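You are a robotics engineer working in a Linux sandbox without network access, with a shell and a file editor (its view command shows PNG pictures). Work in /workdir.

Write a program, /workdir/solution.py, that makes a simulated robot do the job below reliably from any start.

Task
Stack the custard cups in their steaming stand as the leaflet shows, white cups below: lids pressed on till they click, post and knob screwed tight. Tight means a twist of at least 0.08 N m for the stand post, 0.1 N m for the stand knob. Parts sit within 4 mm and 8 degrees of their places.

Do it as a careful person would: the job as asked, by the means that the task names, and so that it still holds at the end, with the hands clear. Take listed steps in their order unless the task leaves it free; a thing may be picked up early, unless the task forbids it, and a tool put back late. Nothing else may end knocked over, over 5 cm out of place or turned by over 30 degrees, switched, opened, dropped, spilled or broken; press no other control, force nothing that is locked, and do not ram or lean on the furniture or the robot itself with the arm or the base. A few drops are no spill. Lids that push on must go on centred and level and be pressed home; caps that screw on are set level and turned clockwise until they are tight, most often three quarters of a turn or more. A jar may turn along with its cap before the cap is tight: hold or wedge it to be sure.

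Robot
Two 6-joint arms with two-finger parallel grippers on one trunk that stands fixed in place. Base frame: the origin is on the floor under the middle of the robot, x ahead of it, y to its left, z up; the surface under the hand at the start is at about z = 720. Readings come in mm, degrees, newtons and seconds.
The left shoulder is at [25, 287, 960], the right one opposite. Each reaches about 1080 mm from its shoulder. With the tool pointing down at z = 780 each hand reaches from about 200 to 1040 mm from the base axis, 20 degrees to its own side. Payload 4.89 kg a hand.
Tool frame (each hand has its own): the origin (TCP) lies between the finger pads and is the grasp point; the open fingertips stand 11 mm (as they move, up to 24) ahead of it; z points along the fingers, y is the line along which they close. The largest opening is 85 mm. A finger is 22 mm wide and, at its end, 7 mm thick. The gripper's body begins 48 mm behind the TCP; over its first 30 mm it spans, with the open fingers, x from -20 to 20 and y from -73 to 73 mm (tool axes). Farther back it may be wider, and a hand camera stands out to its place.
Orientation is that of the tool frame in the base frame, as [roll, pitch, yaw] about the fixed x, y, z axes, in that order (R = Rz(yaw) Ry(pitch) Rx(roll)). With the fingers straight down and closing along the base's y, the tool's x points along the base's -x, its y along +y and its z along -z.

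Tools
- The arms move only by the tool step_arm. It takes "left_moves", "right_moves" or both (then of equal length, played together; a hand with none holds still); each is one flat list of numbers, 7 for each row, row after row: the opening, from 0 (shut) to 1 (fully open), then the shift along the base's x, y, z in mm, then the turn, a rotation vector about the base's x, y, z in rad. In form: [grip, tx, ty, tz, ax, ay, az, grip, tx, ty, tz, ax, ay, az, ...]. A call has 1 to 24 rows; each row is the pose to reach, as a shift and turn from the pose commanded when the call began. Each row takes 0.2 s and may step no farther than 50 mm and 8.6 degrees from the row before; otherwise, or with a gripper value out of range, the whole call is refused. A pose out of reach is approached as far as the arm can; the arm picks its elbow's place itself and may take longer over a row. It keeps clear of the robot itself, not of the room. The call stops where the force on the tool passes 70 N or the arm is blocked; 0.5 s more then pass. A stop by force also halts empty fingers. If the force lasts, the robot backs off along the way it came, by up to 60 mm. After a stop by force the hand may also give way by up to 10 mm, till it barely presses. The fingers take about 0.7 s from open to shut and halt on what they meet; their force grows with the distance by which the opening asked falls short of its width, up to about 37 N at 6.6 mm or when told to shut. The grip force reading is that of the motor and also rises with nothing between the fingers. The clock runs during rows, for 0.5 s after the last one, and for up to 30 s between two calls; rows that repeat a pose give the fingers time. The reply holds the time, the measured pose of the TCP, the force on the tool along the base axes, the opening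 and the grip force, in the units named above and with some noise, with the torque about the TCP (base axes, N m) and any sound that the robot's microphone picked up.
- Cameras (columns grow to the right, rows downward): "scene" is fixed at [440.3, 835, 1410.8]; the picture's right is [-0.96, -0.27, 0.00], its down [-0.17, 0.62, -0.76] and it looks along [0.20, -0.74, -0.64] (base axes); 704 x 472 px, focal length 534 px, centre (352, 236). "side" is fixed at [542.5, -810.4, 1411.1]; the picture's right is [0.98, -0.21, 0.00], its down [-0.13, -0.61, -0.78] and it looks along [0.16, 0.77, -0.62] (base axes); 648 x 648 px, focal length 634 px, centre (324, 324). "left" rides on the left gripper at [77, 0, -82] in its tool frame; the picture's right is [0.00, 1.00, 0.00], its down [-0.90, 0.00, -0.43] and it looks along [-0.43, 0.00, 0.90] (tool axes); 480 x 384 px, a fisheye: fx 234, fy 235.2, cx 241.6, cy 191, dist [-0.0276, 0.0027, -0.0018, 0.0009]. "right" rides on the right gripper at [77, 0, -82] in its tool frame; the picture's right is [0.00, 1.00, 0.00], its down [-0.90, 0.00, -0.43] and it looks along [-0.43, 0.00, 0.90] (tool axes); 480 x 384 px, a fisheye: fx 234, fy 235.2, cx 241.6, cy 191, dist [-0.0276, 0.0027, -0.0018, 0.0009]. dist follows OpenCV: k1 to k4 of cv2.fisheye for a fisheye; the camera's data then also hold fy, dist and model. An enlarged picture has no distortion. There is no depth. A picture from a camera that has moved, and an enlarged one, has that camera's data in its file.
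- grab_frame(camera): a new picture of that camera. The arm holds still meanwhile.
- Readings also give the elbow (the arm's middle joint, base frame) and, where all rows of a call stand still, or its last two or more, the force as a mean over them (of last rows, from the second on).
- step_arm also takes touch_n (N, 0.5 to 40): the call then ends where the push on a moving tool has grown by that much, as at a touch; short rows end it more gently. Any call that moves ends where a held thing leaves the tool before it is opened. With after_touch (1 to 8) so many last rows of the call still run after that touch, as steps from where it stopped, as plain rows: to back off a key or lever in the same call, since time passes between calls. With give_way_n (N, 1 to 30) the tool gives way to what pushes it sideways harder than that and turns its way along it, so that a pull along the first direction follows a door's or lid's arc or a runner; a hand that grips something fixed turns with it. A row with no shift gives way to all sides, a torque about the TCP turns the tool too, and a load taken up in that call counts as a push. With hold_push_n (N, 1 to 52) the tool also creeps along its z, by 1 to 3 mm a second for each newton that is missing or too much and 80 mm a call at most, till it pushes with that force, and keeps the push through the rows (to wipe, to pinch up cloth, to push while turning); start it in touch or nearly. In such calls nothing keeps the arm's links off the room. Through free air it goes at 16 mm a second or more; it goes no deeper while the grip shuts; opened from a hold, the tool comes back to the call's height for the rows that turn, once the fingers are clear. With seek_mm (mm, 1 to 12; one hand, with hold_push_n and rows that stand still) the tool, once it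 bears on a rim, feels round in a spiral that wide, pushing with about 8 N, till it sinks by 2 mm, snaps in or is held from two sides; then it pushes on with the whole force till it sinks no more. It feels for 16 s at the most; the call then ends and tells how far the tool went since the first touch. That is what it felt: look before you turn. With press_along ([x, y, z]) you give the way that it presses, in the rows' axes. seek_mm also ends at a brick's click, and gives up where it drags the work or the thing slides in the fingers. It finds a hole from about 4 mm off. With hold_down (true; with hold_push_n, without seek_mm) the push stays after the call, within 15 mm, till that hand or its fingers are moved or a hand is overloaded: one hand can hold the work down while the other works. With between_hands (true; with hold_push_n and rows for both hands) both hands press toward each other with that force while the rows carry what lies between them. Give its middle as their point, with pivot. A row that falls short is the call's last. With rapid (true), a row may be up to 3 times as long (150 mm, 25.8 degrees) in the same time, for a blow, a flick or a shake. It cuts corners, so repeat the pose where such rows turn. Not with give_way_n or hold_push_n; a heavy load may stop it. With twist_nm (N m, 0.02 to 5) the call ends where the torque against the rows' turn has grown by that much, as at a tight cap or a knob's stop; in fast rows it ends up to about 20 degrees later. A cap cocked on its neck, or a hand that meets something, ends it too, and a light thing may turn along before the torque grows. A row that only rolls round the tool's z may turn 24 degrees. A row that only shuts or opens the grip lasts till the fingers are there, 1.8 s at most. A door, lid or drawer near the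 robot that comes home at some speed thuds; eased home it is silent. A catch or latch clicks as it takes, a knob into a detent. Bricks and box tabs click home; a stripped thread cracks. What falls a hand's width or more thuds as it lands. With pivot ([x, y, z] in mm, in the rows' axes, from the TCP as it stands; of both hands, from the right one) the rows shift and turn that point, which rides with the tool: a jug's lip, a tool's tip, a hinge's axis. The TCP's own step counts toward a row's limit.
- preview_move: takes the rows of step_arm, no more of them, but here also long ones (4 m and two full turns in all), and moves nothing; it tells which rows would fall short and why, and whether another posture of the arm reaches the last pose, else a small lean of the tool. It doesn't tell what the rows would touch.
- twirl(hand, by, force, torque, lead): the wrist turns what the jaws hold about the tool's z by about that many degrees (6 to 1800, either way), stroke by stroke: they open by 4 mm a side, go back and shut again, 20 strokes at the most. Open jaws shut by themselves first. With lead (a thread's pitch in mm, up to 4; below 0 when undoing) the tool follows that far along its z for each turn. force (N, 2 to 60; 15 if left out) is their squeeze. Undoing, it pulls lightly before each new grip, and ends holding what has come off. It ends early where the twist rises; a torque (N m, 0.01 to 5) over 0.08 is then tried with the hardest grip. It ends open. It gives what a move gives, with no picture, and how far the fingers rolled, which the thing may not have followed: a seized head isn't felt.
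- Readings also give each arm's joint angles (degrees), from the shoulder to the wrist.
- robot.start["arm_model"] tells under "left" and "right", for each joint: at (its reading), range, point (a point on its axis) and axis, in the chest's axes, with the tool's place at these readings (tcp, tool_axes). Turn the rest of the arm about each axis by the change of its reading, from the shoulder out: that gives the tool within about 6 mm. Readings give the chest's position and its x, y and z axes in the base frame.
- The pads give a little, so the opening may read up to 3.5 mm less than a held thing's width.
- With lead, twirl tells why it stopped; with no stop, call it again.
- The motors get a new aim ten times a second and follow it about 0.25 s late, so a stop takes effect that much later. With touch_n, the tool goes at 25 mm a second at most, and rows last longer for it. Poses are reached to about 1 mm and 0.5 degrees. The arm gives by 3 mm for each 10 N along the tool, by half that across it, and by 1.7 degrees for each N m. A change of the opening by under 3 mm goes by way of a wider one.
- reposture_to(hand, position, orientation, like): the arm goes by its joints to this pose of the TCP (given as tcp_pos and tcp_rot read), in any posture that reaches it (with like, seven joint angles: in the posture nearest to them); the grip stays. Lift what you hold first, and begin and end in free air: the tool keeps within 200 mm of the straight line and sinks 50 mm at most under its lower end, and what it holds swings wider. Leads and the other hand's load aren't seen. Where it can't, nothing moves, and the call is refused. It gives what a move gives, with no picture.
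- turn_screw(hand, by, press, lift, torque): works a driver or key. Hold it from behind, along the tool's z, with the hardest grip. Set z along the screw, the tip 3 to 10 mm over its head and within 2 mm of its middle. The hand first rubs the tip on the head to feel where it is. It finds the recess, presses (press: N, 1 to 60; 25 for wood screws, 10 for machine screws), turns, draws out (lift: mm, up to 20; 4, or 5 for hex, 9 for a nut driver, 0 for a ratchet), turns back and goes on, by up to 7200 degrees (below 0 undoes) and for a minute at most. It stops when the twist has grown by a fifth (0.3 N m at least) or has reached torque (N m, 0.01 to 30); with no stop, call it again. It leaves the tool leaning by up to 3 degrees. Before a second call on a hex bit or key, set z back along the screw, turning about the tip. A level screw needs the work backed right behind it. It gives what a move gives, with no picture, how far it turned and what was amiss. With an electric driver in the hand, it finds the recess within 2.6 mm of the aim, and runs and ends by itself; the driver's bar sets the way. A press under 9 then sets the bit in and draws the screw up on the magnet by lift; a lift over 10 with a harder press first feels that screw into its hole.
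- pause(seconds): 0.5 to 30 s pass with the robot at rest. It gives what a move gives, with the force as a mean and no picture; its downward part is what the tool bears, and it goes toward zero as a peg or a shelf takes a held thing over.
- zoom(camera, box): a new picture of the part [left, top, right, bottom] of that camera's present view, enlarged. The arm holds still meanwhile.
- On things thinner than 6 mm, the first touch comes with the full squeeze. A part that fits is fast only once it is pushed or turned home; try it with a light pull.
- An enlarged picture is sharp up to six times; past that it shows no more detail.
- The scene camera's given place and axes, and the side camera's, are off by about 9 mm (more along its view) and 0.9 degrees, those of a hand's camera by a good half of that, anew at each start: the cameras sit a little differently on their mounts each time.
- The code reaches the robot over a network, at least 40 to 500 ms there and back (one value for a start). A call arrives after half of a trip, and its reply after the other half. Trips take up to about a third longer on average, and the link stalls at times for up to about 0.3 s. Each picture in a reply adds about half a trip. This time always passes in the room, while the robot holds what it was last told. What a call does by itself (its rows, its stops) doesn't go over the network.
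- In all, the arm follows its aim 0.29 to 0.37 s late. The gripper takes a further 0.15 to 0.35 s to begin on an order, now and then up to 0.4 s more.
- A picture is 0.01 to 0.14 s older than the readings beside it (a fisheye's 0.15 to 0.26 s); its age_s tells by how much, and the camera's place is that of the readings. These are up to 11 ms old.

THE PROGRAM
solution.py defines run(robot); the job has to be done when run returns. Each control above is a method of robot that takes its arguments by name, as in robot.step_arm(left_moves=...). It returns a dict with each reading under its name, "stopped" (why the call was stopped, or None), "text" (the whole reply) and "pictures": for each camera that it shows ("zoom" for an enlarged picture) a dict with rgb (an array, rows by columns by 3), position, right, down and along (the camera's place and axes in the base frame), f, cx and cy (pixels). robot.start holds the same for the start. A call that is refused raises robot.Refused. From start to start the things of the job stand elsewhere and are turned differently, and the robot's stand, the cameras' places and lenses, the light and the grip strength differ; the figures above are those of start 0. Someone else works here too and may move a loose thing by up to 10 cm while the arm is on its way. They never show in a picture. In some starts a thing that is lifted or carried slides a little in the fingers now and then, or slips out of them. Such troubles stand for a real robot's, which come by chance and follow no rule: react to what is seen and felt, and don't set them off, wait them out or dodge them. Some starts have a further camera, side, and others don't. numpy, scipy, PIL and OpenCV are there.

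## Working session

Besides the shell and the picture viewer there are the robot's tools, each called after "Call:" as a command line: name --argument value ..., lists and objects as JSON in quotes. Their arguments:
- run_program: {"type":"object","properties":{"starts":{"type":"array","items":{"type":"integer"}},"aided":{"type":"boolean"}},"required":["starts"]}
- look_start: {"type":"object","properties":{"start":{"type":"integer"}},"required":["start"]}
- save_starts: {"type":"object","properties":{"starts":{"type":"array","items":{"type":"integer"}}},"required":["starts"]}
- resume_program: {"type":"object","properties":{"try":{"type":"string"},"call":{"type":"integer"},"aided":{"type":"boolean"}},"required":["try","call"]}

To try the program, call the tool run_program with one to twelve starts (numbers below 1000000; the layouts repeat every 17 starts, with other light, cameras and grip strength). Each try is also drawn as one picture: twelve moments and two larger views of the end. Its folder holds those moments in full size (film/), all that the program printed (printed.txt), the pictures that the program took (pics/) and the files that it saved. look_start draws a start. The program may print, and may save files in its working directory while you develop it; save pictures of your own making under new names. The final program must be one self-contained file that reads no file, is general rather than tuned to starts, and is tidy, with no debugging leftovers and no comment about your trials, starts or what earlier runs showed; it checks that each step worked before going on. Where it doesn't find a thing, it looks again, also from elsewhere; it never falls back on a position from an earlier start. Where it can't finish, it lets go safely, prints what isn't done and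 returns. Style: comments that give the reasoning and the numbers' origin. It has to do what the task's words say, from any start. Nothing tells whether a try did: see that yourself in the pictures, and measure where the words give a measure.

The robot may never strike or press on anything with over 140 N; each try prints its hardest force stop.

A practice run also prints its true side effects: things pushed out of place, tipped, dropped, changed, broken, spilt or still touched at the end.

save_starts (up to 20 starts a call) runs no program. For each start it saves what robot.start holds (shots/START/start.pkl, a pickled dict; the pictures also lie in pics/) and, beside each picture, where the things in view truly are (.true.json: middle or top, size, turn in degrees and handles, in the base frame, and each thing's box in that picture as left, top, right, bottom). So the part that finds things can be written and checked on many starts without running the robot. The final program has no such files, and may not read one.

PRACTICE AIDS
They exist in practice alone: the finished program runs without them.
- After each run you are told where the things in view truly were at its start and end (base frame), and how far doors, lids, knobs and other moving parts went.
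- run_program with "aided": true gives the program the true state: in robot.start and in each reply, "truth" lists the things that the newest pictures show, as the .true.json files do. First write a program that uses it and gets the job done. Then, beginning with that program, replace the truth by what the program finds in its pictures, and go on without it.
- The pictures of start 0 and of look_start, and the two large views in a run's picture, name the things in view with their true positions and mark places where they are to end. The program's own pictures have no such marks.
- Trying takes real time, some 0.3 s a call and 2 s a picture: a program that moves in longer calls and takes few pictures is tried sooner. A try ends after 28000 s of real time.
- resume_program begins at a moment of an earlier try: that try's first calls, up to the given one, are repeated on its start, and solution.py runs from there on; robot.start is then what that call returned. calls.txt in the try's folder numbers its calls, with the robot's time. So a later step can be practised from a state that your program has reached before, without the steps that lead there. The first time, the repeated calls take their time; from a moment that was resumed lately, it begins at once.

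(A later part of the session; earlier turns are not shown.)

```bash
cd /workdir && ls && wc -l src/*.py && cat src/a_base.py src/b_arm.py
```

```text
dev
pics
runs
shots
solution.py
src
start0
  215 src/a_base.py
  200 src/b_arm.py
  115 src/c_view.py
  152 src/d_fit.py
  266 src/e_find.py
  205 src/f_plan.py
  548 src/g_job.py
 1701 total
"""Stack six custard cups in their steaming stand, in the order of the leaflet.

Every part is round, so each is described by a few circles and walls, and is
located by laying that outline over the edges in the hand cameras' pictures.
A part is looked at before it is taken and again in the fingers before it is
set down; each step is then checked by touch, sound or a further picture.

Lengths are in mm, angles in degrees, forces in N and torques in N m.  Poses
are 4 x 4 matrices in the base frame unless they say otherwise.
"""
import math
from contextlib import suppress
from dataclasses import dataclass
from functools import cached_property
from itertools import islice, product

import cv2
import numpy as np
from scipy.ndimage import gaussian_filter1d, maximum_filter, maximum_filter1d, minimum_filter
from scipy.optimize import least_squares
from scipy.signal import fftconvolve
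from scipy.spatial.transform import Rotation

TABLE = 720.0       # height of the table, as the task gives it
BOARD = TABLE + 8   # top of the wooden board on which most parts are laid out


class Setback(Exception):
    """A step went wrong in a way that a fresh look and a new attempt may cure."""


# ------------------------------------------------------------------ geometry

X, Y, Z = np.eye(3)
DOWN = np.diag([-1.0, 1.0, -1.0])   # fingers down, camera on the robot's side


def turn(axis, degrees):
    return Rotation.from_rotvec(np.multiply.outer(np.radians(degrees), axis)).as_matrix()


def pose(position=(0, 0, 0), rotation=np.eye(3)):
    result = np.zeros(np.shape(rotation)[:-2] + (4, 4))
    result[..., :3, :3], result[..., :3, 3], result[..., 3, 3] = rotation, position, 1
    return result


def shifted(frame, shift):
    result = frame.copy()
    result[..., :3, 3] += shift
    return result


def apply(frame, points):
    return points @ np.swapaxes(frame[..., :3, :3], -1, -2) + frame[..., None, :3, 3]


inverse = np.linalg.inv


def unit(vectors):
    return vectors / np.maximum(np.linalg.norm(vectors, axis=-1, keepdims=True), 1e-9)


def wrap(degrees, period=360):
    return (degrees + period / 2) % period - period / 2


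def bearing(vector):
    return np.degrees(np.arctan2(vector[..., 1], vector[..., 0]))


def tilt(frame):
    return math.degrees(math.acos(np.clip(frame[2, 2], -1, 1)))


def upright(axis):
    """The smallest rotation that takes z to this axis."""
    return Rotation.align_vectors([axis], [Z])[0].as_matrix()


def apart(a, b):
    """Level distance between the origins of two poses."""
    return math.dist(a[:2, 3], b[:2, 3])


def circle(radius, count):
    angles = np.linspace(0, 2 * np.pi, count, endpoint=False)
    return radius * np.c_[np.cos(angles), np.sin(angles), np.zeros(count)]


# --------------------------------------------------------------------- parts

@dataclass
class Grasp:
    """A way to hold a part."""
    width: float    # of the part between the pads
    height: float   # of that place on the part
    bite: float     # how far the fingertips reach past it
    lean: float     # angle between the tool and the part's axis


def grasps(width, height, bite, leans):
    """Grasps of one place, leaning toward and away from the camera's side."""
    return [Grasp(width, height, bite, lean)
            for lean in sorted({*leans, *(-lean for lean in leans)}, key=abs)]


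@dataclass
class Shape:
    """A part in its own frame: the origin under its middle, z up its axis.

    The sizes are measured on the parts, from calibrated close-ups.
    """
    solids: list        # cones (x, y, z0, r0, z1, r1) that fill and hide space
    rims: list          # circles (x, y, z, r) that show as edges
    grasps: list        # the usual one first; those that lean over 60 degrees turn it over
    walls: tuple = ()   # cones whose sides show as edges
    backs: tuple = ()   # rounded rims (x, y, z, r, rounding), sharp only in silhouette
    flutes: float = 0   # share by which eight flutes make its widest radius swing

    @property
    def height(self):
        return max(solid[4] for solid in self.solids)

    @property
    def radius(self):
        return max(solid[5] for solid in self.solids)

    def spokes(self, radius, count):
        """Points round one of its circles, as shares of that circle's radius."""
        spokes = circle(1, count)
        if radius >= self.radius:
            spokes *= 1 + self.flutes * np.cos(8 * np.radians(bearing(spokes)))[:, None]
        return spokes


PLATE = 4.0                 # thickness of a tier's plate
SEATS = circle(53.0, 3)     # middles of a tier's three rings
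ROD, SPIGOT = (0, 0, 0, 8, 128, 8), (0, 0, 129, 3, 143, 3)
TUBE = (0, 0, PLATE, 13, 56, 13)
BOWL = (0, 0, 0, 23, 41, 26.2)
NECK = (0, 0, 0, 12, 18, 12)

SHAPES = {
    "foot": Shape(solids=[(0, 0, 10, 88, 14, 88), (0, 0, 14, 3, 28, 3)],
                  rims=[(0, 0, 14, 88)], walls=((0, 0, 17, 3, 28, 3),),
                  grasps=grasps(6, 24, 5, (0, 10, 20))),
    "post": Shape(solids=[ROD, SPIGOT], walls=(ROD, SPIGOT),
                  rims=[(0, 0, 0, 8), (0, 0, 128.2, 7.9), (0, 0, 143, 1.9)],
                  grasps=grasps(16, 108, 14, (0, 10, 20, 30, 40, 50)) + grasps(16, 70, 6, (90,))),
    "tier": Shape(solids=[(0, 0, 0, 85, 3.5, 85), TUBE], walls=(TUBE,),
                  rims=[(0, 0, 3.5, 85), (0, 0, 56, 12.9), (0, 0, 56, 8.7)]
                  + [(x, y, 11.6, r) for x, y, _ in SEATS for r in (24.6, 27.5)],
                  grasps=grasps(26, 44, 11, (0, 15, 30, 35, 40))),
    "cup": Shape(solids=[BOWL], walls=(BOWL,),
                 rims=[(0, 0, 0, 23), (0, 0, 41.5, 26.2), (0, 0, 42, 23.6)],
                 grasps=grasps(52, 35, 11, (0, 5, 10, 20, 30, 45)) + grasps(50, 21, 8, (90, 135))),
    "lid": Shape(solids=[(0, 0, 0, 30, 10.4, 30)],
                 rims=[(0, 0, 0, 30)], backs=((0, 0, 11.3, 29.6, 0),),
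                 grasps=grasps(60, 6, 4, (0, 5, 10, 15, 20))),
    "cover": Shape(solids=[(0, 0, 0, 82.5, 2.7, 82.5), (0, 0, 3, 14.9, 18, 14.9)],
                   rims=[(0, 0, 3.2, 78), (0, 0, 5.2, 81), (0, 0, 2.7, 83),
                         (0, 0, 18, 14.9), (0, 0, 18, 8.7)],
                   grasps=grasps(30, 12, 6, (0, 10, 20, 30))),
    "knob": Shape(solids=[NECK, (0, 0, 18, 17.5, 28.8, 17.5)], flutes=0.025,
                  rims=[(0, 0, 0, 12), (0, 0, 18, 17.95)], backs=((0, 0, 29.8, 17.95, 2.4),),
                  walls=(NECK, (0, 0, 18, 17.95, 27.4, 17.95)),
                  grasps=grasps(36, 24, 8, (0, 10, 20, 30, 45, 90)) + grasps(24, 6, 8, (135,))),
}


@dataclass(eq=False)
class Part:
    kind: str
    pose: np.ndarray
    finish: str = ""
    quality: float = 0.0    # how well its outline matched the last pictures

    @property
    def shape(self):
        return SHAPES[self.kind]

    @property
    def name(self):
        return f"{self.finish} {self.kind}".strip()

    @property
    def middle(self):
        return self.pose[:3, 3] + self.pose[:3, 2] * self.shape.height / 2

    @property
    def bottom(self):
        return apply(self.pose, self.hull())[:, 2].min()

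    def hull(self):
        """Points round its solids, in its own frame."""
        return np.vstack([circle(r, 8 + int(r / 2)) + (x, y, z)
                          for x, y, z0, r0, z1, r1 in self.shape.solids
                          for z, r in zip(np.linspace(z0, z1, 3), np.linspace(r0, r1, 3))])

    def columns(self):
        """Upright cylinders (x, y, radius, top) that cover it and all below it."""
        solids = self.shape.solids
        if self.kind == "tier":
            solids = solids + [(x, y, 0, 27.5, 12.5, 27.5) for x, y, _ in SEATS]
        slope = math.hypot(*self.pose[:2, 2])
        result = []
        for x, y, z0, r0, z1, r1 in solids:
            count = 1 + int((z1 - z0) * slope / 5)
            for share in np.linspace(1, 0, count):
                radius = r0 + (r1 - r0) * share
                p = self.pose @ (x, y, z0 + (z1 - z0) * share, 1)
                result.append((p[0], p[1], radius, p[2] + radius * slope))
        return result


# ---------------------------------------------------------------------- arms

WIDEST = 85.0
REACH_MARGIN = 8     # the arm model is good to about 6 mm
LONGEST_ROW = 48     # step_arm allows 50 mm
ROLL_LIMIT = 165     # the last joint ends at 175 degrees either way
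# Where the hand camera is meant to sit in the tool frame; its axes are the columns.
MOUNT = pose((77, 0, -82), np.array([[0, 1, 0], [-0.9023, 0, -0.4311], [-0.4311, 0, 0.9023]]).T)


def tip_depth(opening):
    """How far the fingertips stand ahead of the TCP: they swing on 57 mm links."""
    return 24.2 - 57 + math.sqrt(57 ** 2 - (opening / 2 - 5.5) ** 2)


def pointing(position, yaw=0, lean=0):
    """A tool pose with the fingers down, leaning away from the camera's side."""
    return pose(position, turn(Z, yaw) @ turn(Y, -lean) @ DOWN)


def hand_boxes(opening):
    """The hand as boxes (low corner, high corner) in the tool frame, measured on it."""
    half, tip = opening / 2, tip_depth(opening)
    finger = [((-11, half, tip - 6), (11, half + 7.5, tip)),
              ((-11, half, tip - 38), (11, half + 13, tip - 6)),
              ((-17, half + 1, tip - 56), (17, half + 32, tip - 38)),
              ((-19, half / 2 + 6, -92), (19, 63 + opening / 7, tip - 56))]
    mirrored = [((a[0], -b[1], a[2]), (b[0], -a[1], b[2])) for a, b in finger]
    return np.array(finger + mirrored + [
        ((-19, -42, -98), (19, 42, -48)),       # palm
        ((-38, -22, -200), (38, 22, -98)),      # round body, as two crossed boxes
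        ((-22, -38, -200), (22, 38, -98)),
        ((-55, -17, -118), (-31, 17, -82)),     # box opposite the camera
        ((38, -6, -125), (64, 6, -100)),        # camera bracket
        ((64, -14, -113), (98, 14, -80))])      # camera


def hand_points(opening):
    """Points on the hand's boxes, close enough that the post cannot pass between."""
    clouds = []
    for low, high in hand_boxes(opening):
        axes = [np.linspace(a, b, 2 + int((b - a) / step))
                for a, b, step in zip(low, high, (11, 11, 22))]
        grid = np.stack(np.meshgrid(*axes), -1).reshape(-1, 3)
        clouds.append(grid[((grid == low) | (grid == high)).any(1)])
    return np.vstack(clouds)


class Arm:
    """One arm with its hand, its camera and what it holds."""

    def __init__(self, robot, side):
        self.robot, self.side = robot, side
        self.lens = robot.start["pictures"][side]
        self.mount, self.calibrated = MOUNT, False
        self.load = None        # the part in the fingers
        self.grasp = None       # how that is held
        self.hold = None        # its pose in the tool frame
        self.clicked = False    # whether a lid was heard to snap on since this was last reset
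        self.read(robot.start)
        self.grip = min(self.opening, WIDEST)

        model = robot.start["arm_model"][side]
        points = np.array(model["point"]) + robot.start["chest position"]
        across = np.array(model["axis"][1])

        def link(a, b):
            return np.linalg.norm(np.cross(b - a, across))

        self.base = points[0]
        self.home = np.array([500, math.copysign(560, self.base[1]), 1080])     # out of the way
        self.length = link(points[1], points[3]) + link(points[3], points[4])
        self.offset = (points[5] - points[0]) @ across
        self.wrist = abs((points[6] - points[5]) @ model["axis"][5])
        self.hand = abs((np.subtract(model["tcp"], model["point"][5])) @ model["axis"][6])

    def read(self, reply):
        angles = Rotation.from_euler("xyz", reply[f"{self.side}_tcp_rot"], degrees=True)
        self.pose = self.aim = pose(reply[f"{self.side}_tcp_pos"], angles.as_matrix())
        self.opening = reply[f"{self.side}_opening"]
        self.force = np.array(reply.get(f"{self.side}_mean force", reply[f"{self.side}_ft_force"]))
        self.clicked |= "snap" in str(reply.get("heard"))
        if self.load:
            self.load.pose = self.pose @ self.hold
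            # The pads give by up to 3.5 mm; fingers that are closer still hold nothing.
            if self.opening < self.grasp.width - 5.5 or "left the tool" in str(reply["stopped"]):
                lost, self.load = self.load, None
                raise Setback(f"the {lost.name} slipped out of the fingers")
        return reply["stopped"]

    def cloud(self):
        """Points on the hand and its load, in the tool frame."""
        load = [apply(self.hold, self.load.hull())] if self.load else []
        return np.vstack([hand_points(self.grip), *load])

    def posture(self, poses):
        """For tool poses: spare reach, the last joint's angle, the wrist joints' places."""
        z = poses[..., :3, 2]
        centre = poses[..., :3, 3] - self.hand * z
        out = centre - self.base
        distance = np.maximum(np.hypot(out[..., 0], out[..., 1]), abs(self.offset) + 1)
        azimuth = np.arctan2(out[..., 1], out[..., 0]) - np.arcsin(self.offset / distance)
        across = np.stack([-np.sin(azimuth), np.cos(azimuth), 0 * azimuth], -1)
        forward = unit(np.cross(z, across))
        inner = centre - self.wrist * forward
        outer = inner - self.offset * across
        spare = self.length - np.linalg.norm(outer - self.base, axis=-1)
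        # Stay well off the wrist's singularity, off the arm's own base, where the elbow
        # folds up, and off the other arm, which is this one's mirror image when at home.
        other = np.minimum(*(np.linalg.norm((centre - spot * (1, -1, 1))[..., :2], axis=-1)
                             for spot in (self.base, self.home)))
        sound = ((abs((z * across).sum(-1)) < 0.85) & (distance > 285)
                 & (spare < self.length - 160) & (other > 300))
        roll = np.degrees(np.arctan2(-(poses[..., :3, 1] * forward).sum(-1),
                                     -(poses[..., :3, 0] * forward).sum(-1)))
        return np.where(sound, spare, -1000), roll, np.stack([centre, inner, outer], -2)

    def reaches(self, poses, margin=REACH_MARGIN):
        spare, roll, _ = self.posture(poses)
        return (spare > margin) & (abs(roll) < ROLL_LIMIT)

    def drawn_in(self, goal, margin=REACH_MARGIN):
        """The pose, shifted toward or from the arm's base as little as it takes to reach it."""
        inward = unit((self.base - goal[:3, 3]) * (1, 1, 0))
        steps = np.outer(np.arange(0, 400, 4), (1, -1)).reshape(-1, 1)
        poses = pose(goal[:3, 3] + steps * inward, np.tile(goal[:3, :3], (len(steps), 1, 1)))
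        return poses[np.argmax(self.posture(poses)[0] > margin)]

    def between(self, start, goal, shares):
        """Poses on the way; the hand swivels the way round that its last joint allows."""
        swivel = wrap(bearing(goal[:3, 1]) - bearing(start[:3, 1]))
        roll = self.posture(goal)[1] - self.posture(start)[1]
        swivel += 360 * round((roll - swivel) / 360)
        rest = Rotation.from_matrix(turn(Z, -swivel) @ goal[:3, :3] @ start[:3, :3].T).as_rotvec()
        leaning = Rotation.from_rotvec(np.outer(shares, rest)).as_matrix()
        return pose(start[:3, 3] + np.outer(shares, goal[:3, 3] - start[:3, 3]),
                    turn(Z, swivel * shares) @ leaning @ start[:3, :3])

    def rows(self, start, goal, stride):
        """One pose for each row of step_arm, eased in and out."""
        trial = self.between(start, goal, np.linspace(0, 1, 9))[:, :3, :3]
        turns = Rotation.from_matrix(trial[1:] @ trial[:-1].transpose(0, 2, 1))
        angle = 8 * math.degrees(turns.magnitude().max())
        # A row may turn by 8.6 degrees.
        count = math.ceil(max(math.dist(start[:3, 3], goal[:3, 3]) / stride, angle / 8, 1))
        shares = np.arange(1, count + 1) / count
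        if count > 1:
            shares = np.r_[0.35 / count, shares[:-1], 1 - 0.3 / count, 1]
        return list(self.between(start, goal, shares))

    def move(self, *waypoints, opening=None, stride=LONGEST_ROW + 1, rest=1, **options):
        """Go through the waypoints; tells why the move was stopped, if it was."""
        if opening is not None:
            self.grip = np.clip(opening, 0, WIDEST)
        way = [self.aim, *(waypoints or [self.aim])]
        rows = [row for start, goal in zip(way, way[1:]) for row in self.rows(start, goal, stride)]
        rows += rows[-1:] * rest
        # 21 rows of 8 degrees keep a call's rotation vectors under half a turn.
        for batch in np.array_split(np.array(rows), math.ceil(len(rows) / 21)):
            turns = Rotation.from_matrix(batch[:, :3, :3] @ self.aim[:3, :3].T).as_rotvec()
            table = np.c_[np.full(len(batch), self.grip / WIDEST),
                          batch[:, :3, 3] - self.aim[:3, 3], turns]
            stopped = self.read(self.robot.step_arm(
                **{f"{self.side}_moves": table.ravel().tolist()}, **options))
            if stopped:
                return stopped
            # Rows count from the commanded pose, which is not reported.  The joints
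            # stick and slip by about 1 mm round it, so a small miss is mostly chance.
            miss = (self.pose - batch[-1])[:3, 3]
            if "hold_push_n" not in options:
                if np.linalg.norm(miss) > 8:
                    return "it fell short of its goal"
                if np.linalg.norm(miss) < 3:
                    self.aim = shifted(self.pose, -0.7 * miss)
        return None

    def go(self, *waypoints, **options):
        """A move that nothing should stop."""
        stopped = self.move(*waypoints, **options)
        if stopped:
            raise Setback(f"the {self.side} arm was stopped: {stopped}")

    def picture(self, box):
        reply = self.robot.zoom(camera=self.side, box=[int(edge) for edge in box])
        return View(reply["pictures"]["zoom"], self)

    def look(self, parts, margin):
        """An enlarged picture of the hand camera that takes in the parts and a margin."""
        points = np.vstack([apply(part.pose, part.hull()) for part in parts])
        points = (points[:, None] + circle(margin, 4)).reshape(-1, 3)
        pixels = project(self.lens, apply(inverse(self.pose @ self.mount), points))
        size = np.array(self.lens["rgb"].shape[1::-1])
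        # A box under a sixth of the picture's width would show no more detail.
        least = size[0] / 6
        low, high = pixels.min(0).clip(0, size), pixels.max(0).clip(0, size)
        middle = ((low + high) / 2).clip(least / 2, size - least / 2)
        return self.picture([*np.minimum(low, middle - least / 2),
                             *np.maximum(high, middle + least / 2)])
```

```bash
cd /workdir && cat src/c_view.py src/d_fit.py
```

```text
# ------------------------------------------------------------------ pictures

def project(lens, points):
    """Pixels of points given in the camera's frame."""
    x, y, z = np.moveaxis(points, -1, 0)
    if lens.get("model") == "fisheye":
        radius = np.maximum(np.hypot(x, y), 1e-9)
        angle = np.arctan2(radius, z)
        scale = angle * np.polyval([*lens["dist"][::-1], 1], angle ** 2) / radius
    else:
        scale = 1 / np.maximum(z, 1e-3)
    return np.stack([lens["cx"] + lens["f"] * x * scale,
                     lens["cy"] + lens.get("fy", lens["f"]) * y * scale], -1)


def sample(image, pixels, beyond=cv2.BORDER_REPLICATE):
    pixels = np.clip(pixels, -10, 5000).astype(np.float32)
    return cv2.remap(image, pixels, None, cv2.INTER_LINEAR, borderMode=beyond)


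class View:
    """A picture with the pose it was taken from."""

    def __init__(self, picture, arm=None):
        self.lens, self.arm = picture, arm
        if arm:
            self.tool, self.opening = arm.pose, arm.opening

    @cached_property
    def rgb(self):
        return self.lens["rgb"].astype(np.float32) / 255

    @cached_property
    def lab(self):
        """Colour counts for more than lightness here, in which shadows and gleams differ."""
        return cv2.cvtColor(self.rgb, cv2.COLOR_RGB2Lab) * np.float32([1, 1.5, 1.5])

    @cached_property
    def edges(self):
        """Cosine and sine of twice each edge's normal, with a strength of up to 1.

        They are blurred by about a third of a degree, which forgives a rough guess.
        """
        size = self.lens["f"] / 300
        image = self.blurred(max(0.7, 0.6 * size))
        across, down = (cv2.Sobel(image, -1, *order, scale=size / 8) for order in ((1, 0), (0, 1)))
        doubled = np.dstack([(across ** 2 - down ** 2).sum(2), 2 * (across * down).sum(2)])
        doubled /= np.linalg.norm(doubled, axis=2, keepdims=True) + 6
        return cv2.GaussianBlur(doubled, (0, 0), 1.3 * size)

    @property
    def pose(self):
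        if self.arm:
            return self.tool @ self.arm.mount
        axes = [self.lens[name] for name in ("right", "down", "along")]
        return pose(self.lens["position"], np.transpose(axes))

    def blurred(self, sigma):
        return cv2.GaussianBlur(self.lab, (0, 0), sigma)

    @property
    def eye(self):
        return self.pose[:3, 3]

    def pixels(self, points):
        camera = self.pose
        return project(self.lens, (points - camera[:3, 3]) @ camera[:3, :3])

    def frames(self, part):
        return self.shows(part.middle[None])[0]

    def shows(self, points, parts=()):
        """Which points are in the picture and hidden by neither the hand nor a part."""
        pixels, size = self.pixels(points), self.lens["rgb"].shape[1::-1]
        shown = ((pixels > 2) & (pixels < np.subtract(size, 3))).all(1)
        if self.arm:
            ends = apply(inverse(self.tool), points)
            eye = self.arm.mount[:3, 3]
            for low, high in hand_boxes(self.opening)[:9]:
                with np.errstate(divide="ignore", invalid="ignore"):
                    a, b = (low - 1 - eye) / (ends - eye), (high + 1 - eye) / (ends - eye)
                enter, leave = np.minimum(a, b).max(-1), np.maximum(a, b).min(-1)
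                shown &= (enter > leave) | (enter > 1) | (leave < 0)
        return shown & self.unhidden(points, parts)

    def unhidden(self, points, parts):
        shown = np.ones(len(points), bool)
        sights = unit(points - self.eye)
        for part in parts:
            toward = part.middle - self.eye
            size = math.hypot(part.shape.radius, part.shape.height / 2)
            if (sights @ toward).max() ** 2 < toward @ toward - size ** 2:
                continue    # no line of sight comes near it
            back = inverse(part.pose)
            ends = apply(back, points)
            rays = apply(back, self.eye[None]) - ends
            rise = np.where(abs(rays[:, 2]) < 1e-6, 1e-6, rays[:, 2])
            for x, y, z0, r0, z1, r1 in part.shape.solids:
                # A ray is deepest in a cone where it passes the axis, or at an end face.
                a, b = (z0 + 0.1 - ends[:, 2]) / rise, (z1 - 0.1 - ends[:, 2]) / rise
                first, last = np.maximum(np.minimum(a, b), 0), np.minimum(np.maximum(a, b), 1)
                offset = ends[:, :2] - (x, y)
                nearest = -(offset * rays[:, :2]).sum(1) / ((rays[:, :2] ** 2).sum(1) + 1e-9)
                for share in (first, last, np.clip(nearest, first, last)):
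                    radius = r0 + (r1 - r0) * (ends[:, 2] + share * rise - z0) / (z1 - z0)
                    gap = np.linalg.norm(offset + share[:, None] * rays[:, :2], axis=1) - radius
                    shown &= (first > last) | (gap > -0.15)
        return shown

    def hsv(self, points):
        """Median hue (degrees), saturation and value at these points."""
        colour = np.median(sample(self.rgb, self.pixels(points)[None])[0], axis=0)
        return cv2.cvtColor(colour[None, None], cv2.COLOR_RGB2HSV)[0, 0]


# ---------------------------------------------------------- fitting outlines

def outline(part, eye):
    """Points on the edges that the part may show from there, and the edges' directions."""
    shape, eye = part.shape, apply(inverse(part.pose), eye[None])[0]
    points, tangents = [], []
    for x, y, z, radius, *rounding in (*shape.rims, *shape.backs):
        ring = shape.spokes(radius, 14 + int(radius * (2 if shape.flutes else 1))) * radius
        ahead = unit(np.roll(ring, -1, 0) - np.roll(ring, 1, 0))
        ring += (x, y, z)
        if rounding:    # the line of sight grazes it where it is square to its surface
            out = np.cross(ahead, Z)
            sight = unit(np.c_[((eye - ring) * out).sum(1), eye[2] - ring[:, 2]])
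            grazed = sight.prod(1) < 0
            ring += rounding * (out * (abs(sight[:, 1:]) - 1) + Z * (abs(sight[:, :1]) - 1))
            ring, ahead = ring[grazed], ahead[grazed]
        points.append(ring)
        tangents.append(ahead)
    for x, y, z0, r0, z1, r1 in shape.walls:
        spokes, toward = shape.spokes(r0, 120), (x, y, 0) - eye
        radius = r0 + (r1 - r0) * (eye[2] - z0) / (z1 - z0)     # of the cone, level with the eye
        if math.hypot(*toward[:2]) > 1.05 * abs(radius):
            aside = wrap(bearing(toward + radius * spokes) - bearing(toward))
            shares = np.linspace(0.1, 0.9, 4 + int((z1 - z0) / 4))
            for spoke in spokes[[aside.argmin(), aside.argmax()]]:
                low, high = spoke * r0 + (x, y, z0), spoke * r1 + (x, y, z1)
                points.append(low + np.outer(shares, high - low))
                tangents.append(np.tile(unit(high - low), (len(shares), 1)))
    return apply(part.pose, np.vstack(points)), np.vstack(tangents) @ part.pose[:3, :3].T


def shown_outline(parts, view, others=()):
    points, tangents = map(np.vstack, zip(*(outline(part, view.eye) for part in parts)))
    shown = view.shows(points, {*parts, *others})
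    return points[shown], tangents[shown]


HALF = 40           # samples of an edge profile to either side of the outline
MATCH = 0.22        # least match of an outline that counts as a sighting
SURE = 0.32         # a match that no wrong guess reaches
THOROUGH = (1, 0.35, 0.12)      # shares of the spread that the rounds of a fit search
FINE = (1, 0.3)                 # two rounds are enough when little is unknown


def edge_profiles(view, pixels, normals, step):
    """How edge-like the picture is along each normal, sampled every `step` pixels.

    The response saturates, so that a gleam weighs no more than a faint rim, and
    its local mean is taken off, so that texture earns nothing.
    """
    blur, width = max(0.9, 0.8 * step), 1.5 * max(step, 1)
    along = pixels[:, None] + normals[:, None] * step * np.arange(-HALF - 1, HALF + 2)[:, None]
    beside = width * normals[:, None, ::-1] * (1, -1)
    image = view.blurred(blur)
    left, middle, right = (sample(image, along + side * beside) for side in (-1, 0, 1))
    mean = (left + middle + right) / 3
    slope = (np.linalg.norm(mean[:, 2:] - mean[:, :-2], axis=2) / (2 * step)
             - np.linalg.norm(right - left, axis=2)[:, 1:-1] / (4 * width)).clip(0) * blur
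    response = slope / (slope + 2)
    return response - 0.7 * gaussian_filter1d(response, 4 * blur / step, axis=1)


def fit(parts, views, spread, frame=None, others=(), scales=THOROUGH):
    """Move the parts as one body to where their outline lies best on the pictures' edges.

    `spread` bounds the shifts along and turns about the axes of `frame`.  For small
    moves each outline point slides along its normal in proportion, so thousands of
    moves can be scored by look-up; that finds the true match among the many
    near-by edges.  Returns the match: about 0.4 if true, under 0.2 by chance.
    """
    random = np.random.default_rng(0)
    frame = pose(parts[0].middle) if frame is None else frame
    spread, gone, quality = np.array(spread, float), np.zeros(6), 0.0

    def motion(change):
        rotation = Rotation.from_rotvec(np.radians(change[3:])).as_matrix()
        return frame @ pose(change[:3], rotation) @ inverse(frame)

    for scale in scales:
        slides, tables = [], []
        for view in views:
            points, tangents = shown_outline(parts, view, others)
            if len(points) < 12:
                continue
            pixels = view.pixels(points)
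            normals = unit(view.pixels(points + 0.1 * tangents) - pixels)[:, ::-1] * (1, -1)
            slide = np.stack([((view.pixels(apply(motion(change), points)) - pixels) * normals)
                              .sum(1) for change in np.diag(spread * scale / 100)]) * 100
            step = max(0.5, 1.3 * np.percentile(np.linalg.norm(slide, axis=0), 90) / HALF)
            slides.append(slide / step)
            tables.append(edge_profiles(view, pixels, normals, step))
        if not slides:
            return 0.0
        slide, table = np.hstack(slides).astype(np.float32), np.vstack(tables)
        rows = np.arange(len(table), dtype=np.float32)
        moves = random.uniform(-1, 1, (1500, 6)) * (spread > 0)
        moves[0] = 0
        for slack, noise in ((5, 0.15), (3, 0.08), (3, 0.04), (1, 0.02), (1, 0.01), (1, 0)):
            columns = moves.astype(np.float32) @ slide + HALF
            match = cv2.remap(maximum_filter1d(table, slack, axis=1), columns,
                              np.broadcast_to(rows, columns.shape), cv2.INTER_LINEAR).mean(1)
            # A slight pull to the start holds what the pictures leave open.
            order = np.argsort(0.01 * ((gone + scale * moves) ** 2).sum(1) - match)
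            best, quality = moves[order[:20]], float(match[order[0]])
            scatter = noise * random.standard_normal((300, 6)) * (spread > 0)
            moves = np.vstack([best, np.repeat(best, 15, axis=0) + scatter])
        gone += scale * best[0]
        change = motion(best[0] * spread * scale)
        frame = shifted(frame, (change @ frame - frame)[:3, 3])
        for part in parts:
            part.pose = change @ part.pose
    for part in parts:
        part.quality = quality
    return quality


def hand_eye(views, lid):
    """Correct the camera's place on the hand from views of one lid; returns the misfit.

    Seen from several sides, the lid can stay in one spot only with the true mount.
    """
    arm = views[0].arm
    for spread in ((14, 14, 14, 12, 12, 0), (3, 3, 3, 1, 1, 0)):
        sightings, axes = [], []
        for view in views:
            seen = Part("lid", lid.pose)
            if fit([seen], [view], spread) < MATCH:
                return math.inf
            sightings.append((inverse(view.pose) @ (*seen.middle, 1))[:3])
            axes.append(seen.pose[:3, 2])
        lid.pose = pose(lid.pose[:3, 3], upright(np.median(axes, axis=0)))
        rays = unit(np.array(sightings))

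        def mount(unknowns):
            twist = Rotation.from_rotvec(unknowns[3:6], degrees=True)
            return MOUNT @ pose(unknowns[:3], twist.as_matrix())

        def misfits(unknowns):
            cameras = np.array([view.tool for view in views]) @ mount(unknowns)
            errors = (inverse(cameras) @ (*unknowns[6:], 1))[:, :3] - sightings
            # Distance, judged by size, is five times less sure than direction.
            return errors - 0.8 * rays * (errors * rays).sum(1, keepdims=True)

        # The task puts the mount within about 5 mm and half a degree; a sighting is good to 0.12 mm.
        prior = 0.12 / np.repeat((5, 0.5), 3)
        result = least_squares(
            lambda unknowns: np.r_[misfits(unknowns).ravel(), prior * unknowns[:6]],
            np.r_[np.zeros(6), lid.middle], loss="soft_l1", f_scale=0.3).x
        arm.mount, lid.pose = mount(result), shifted(lid.pose, result[6:] - lid.middle)
    return np.linalg.norm(misfits(result), axis=1).max()
```

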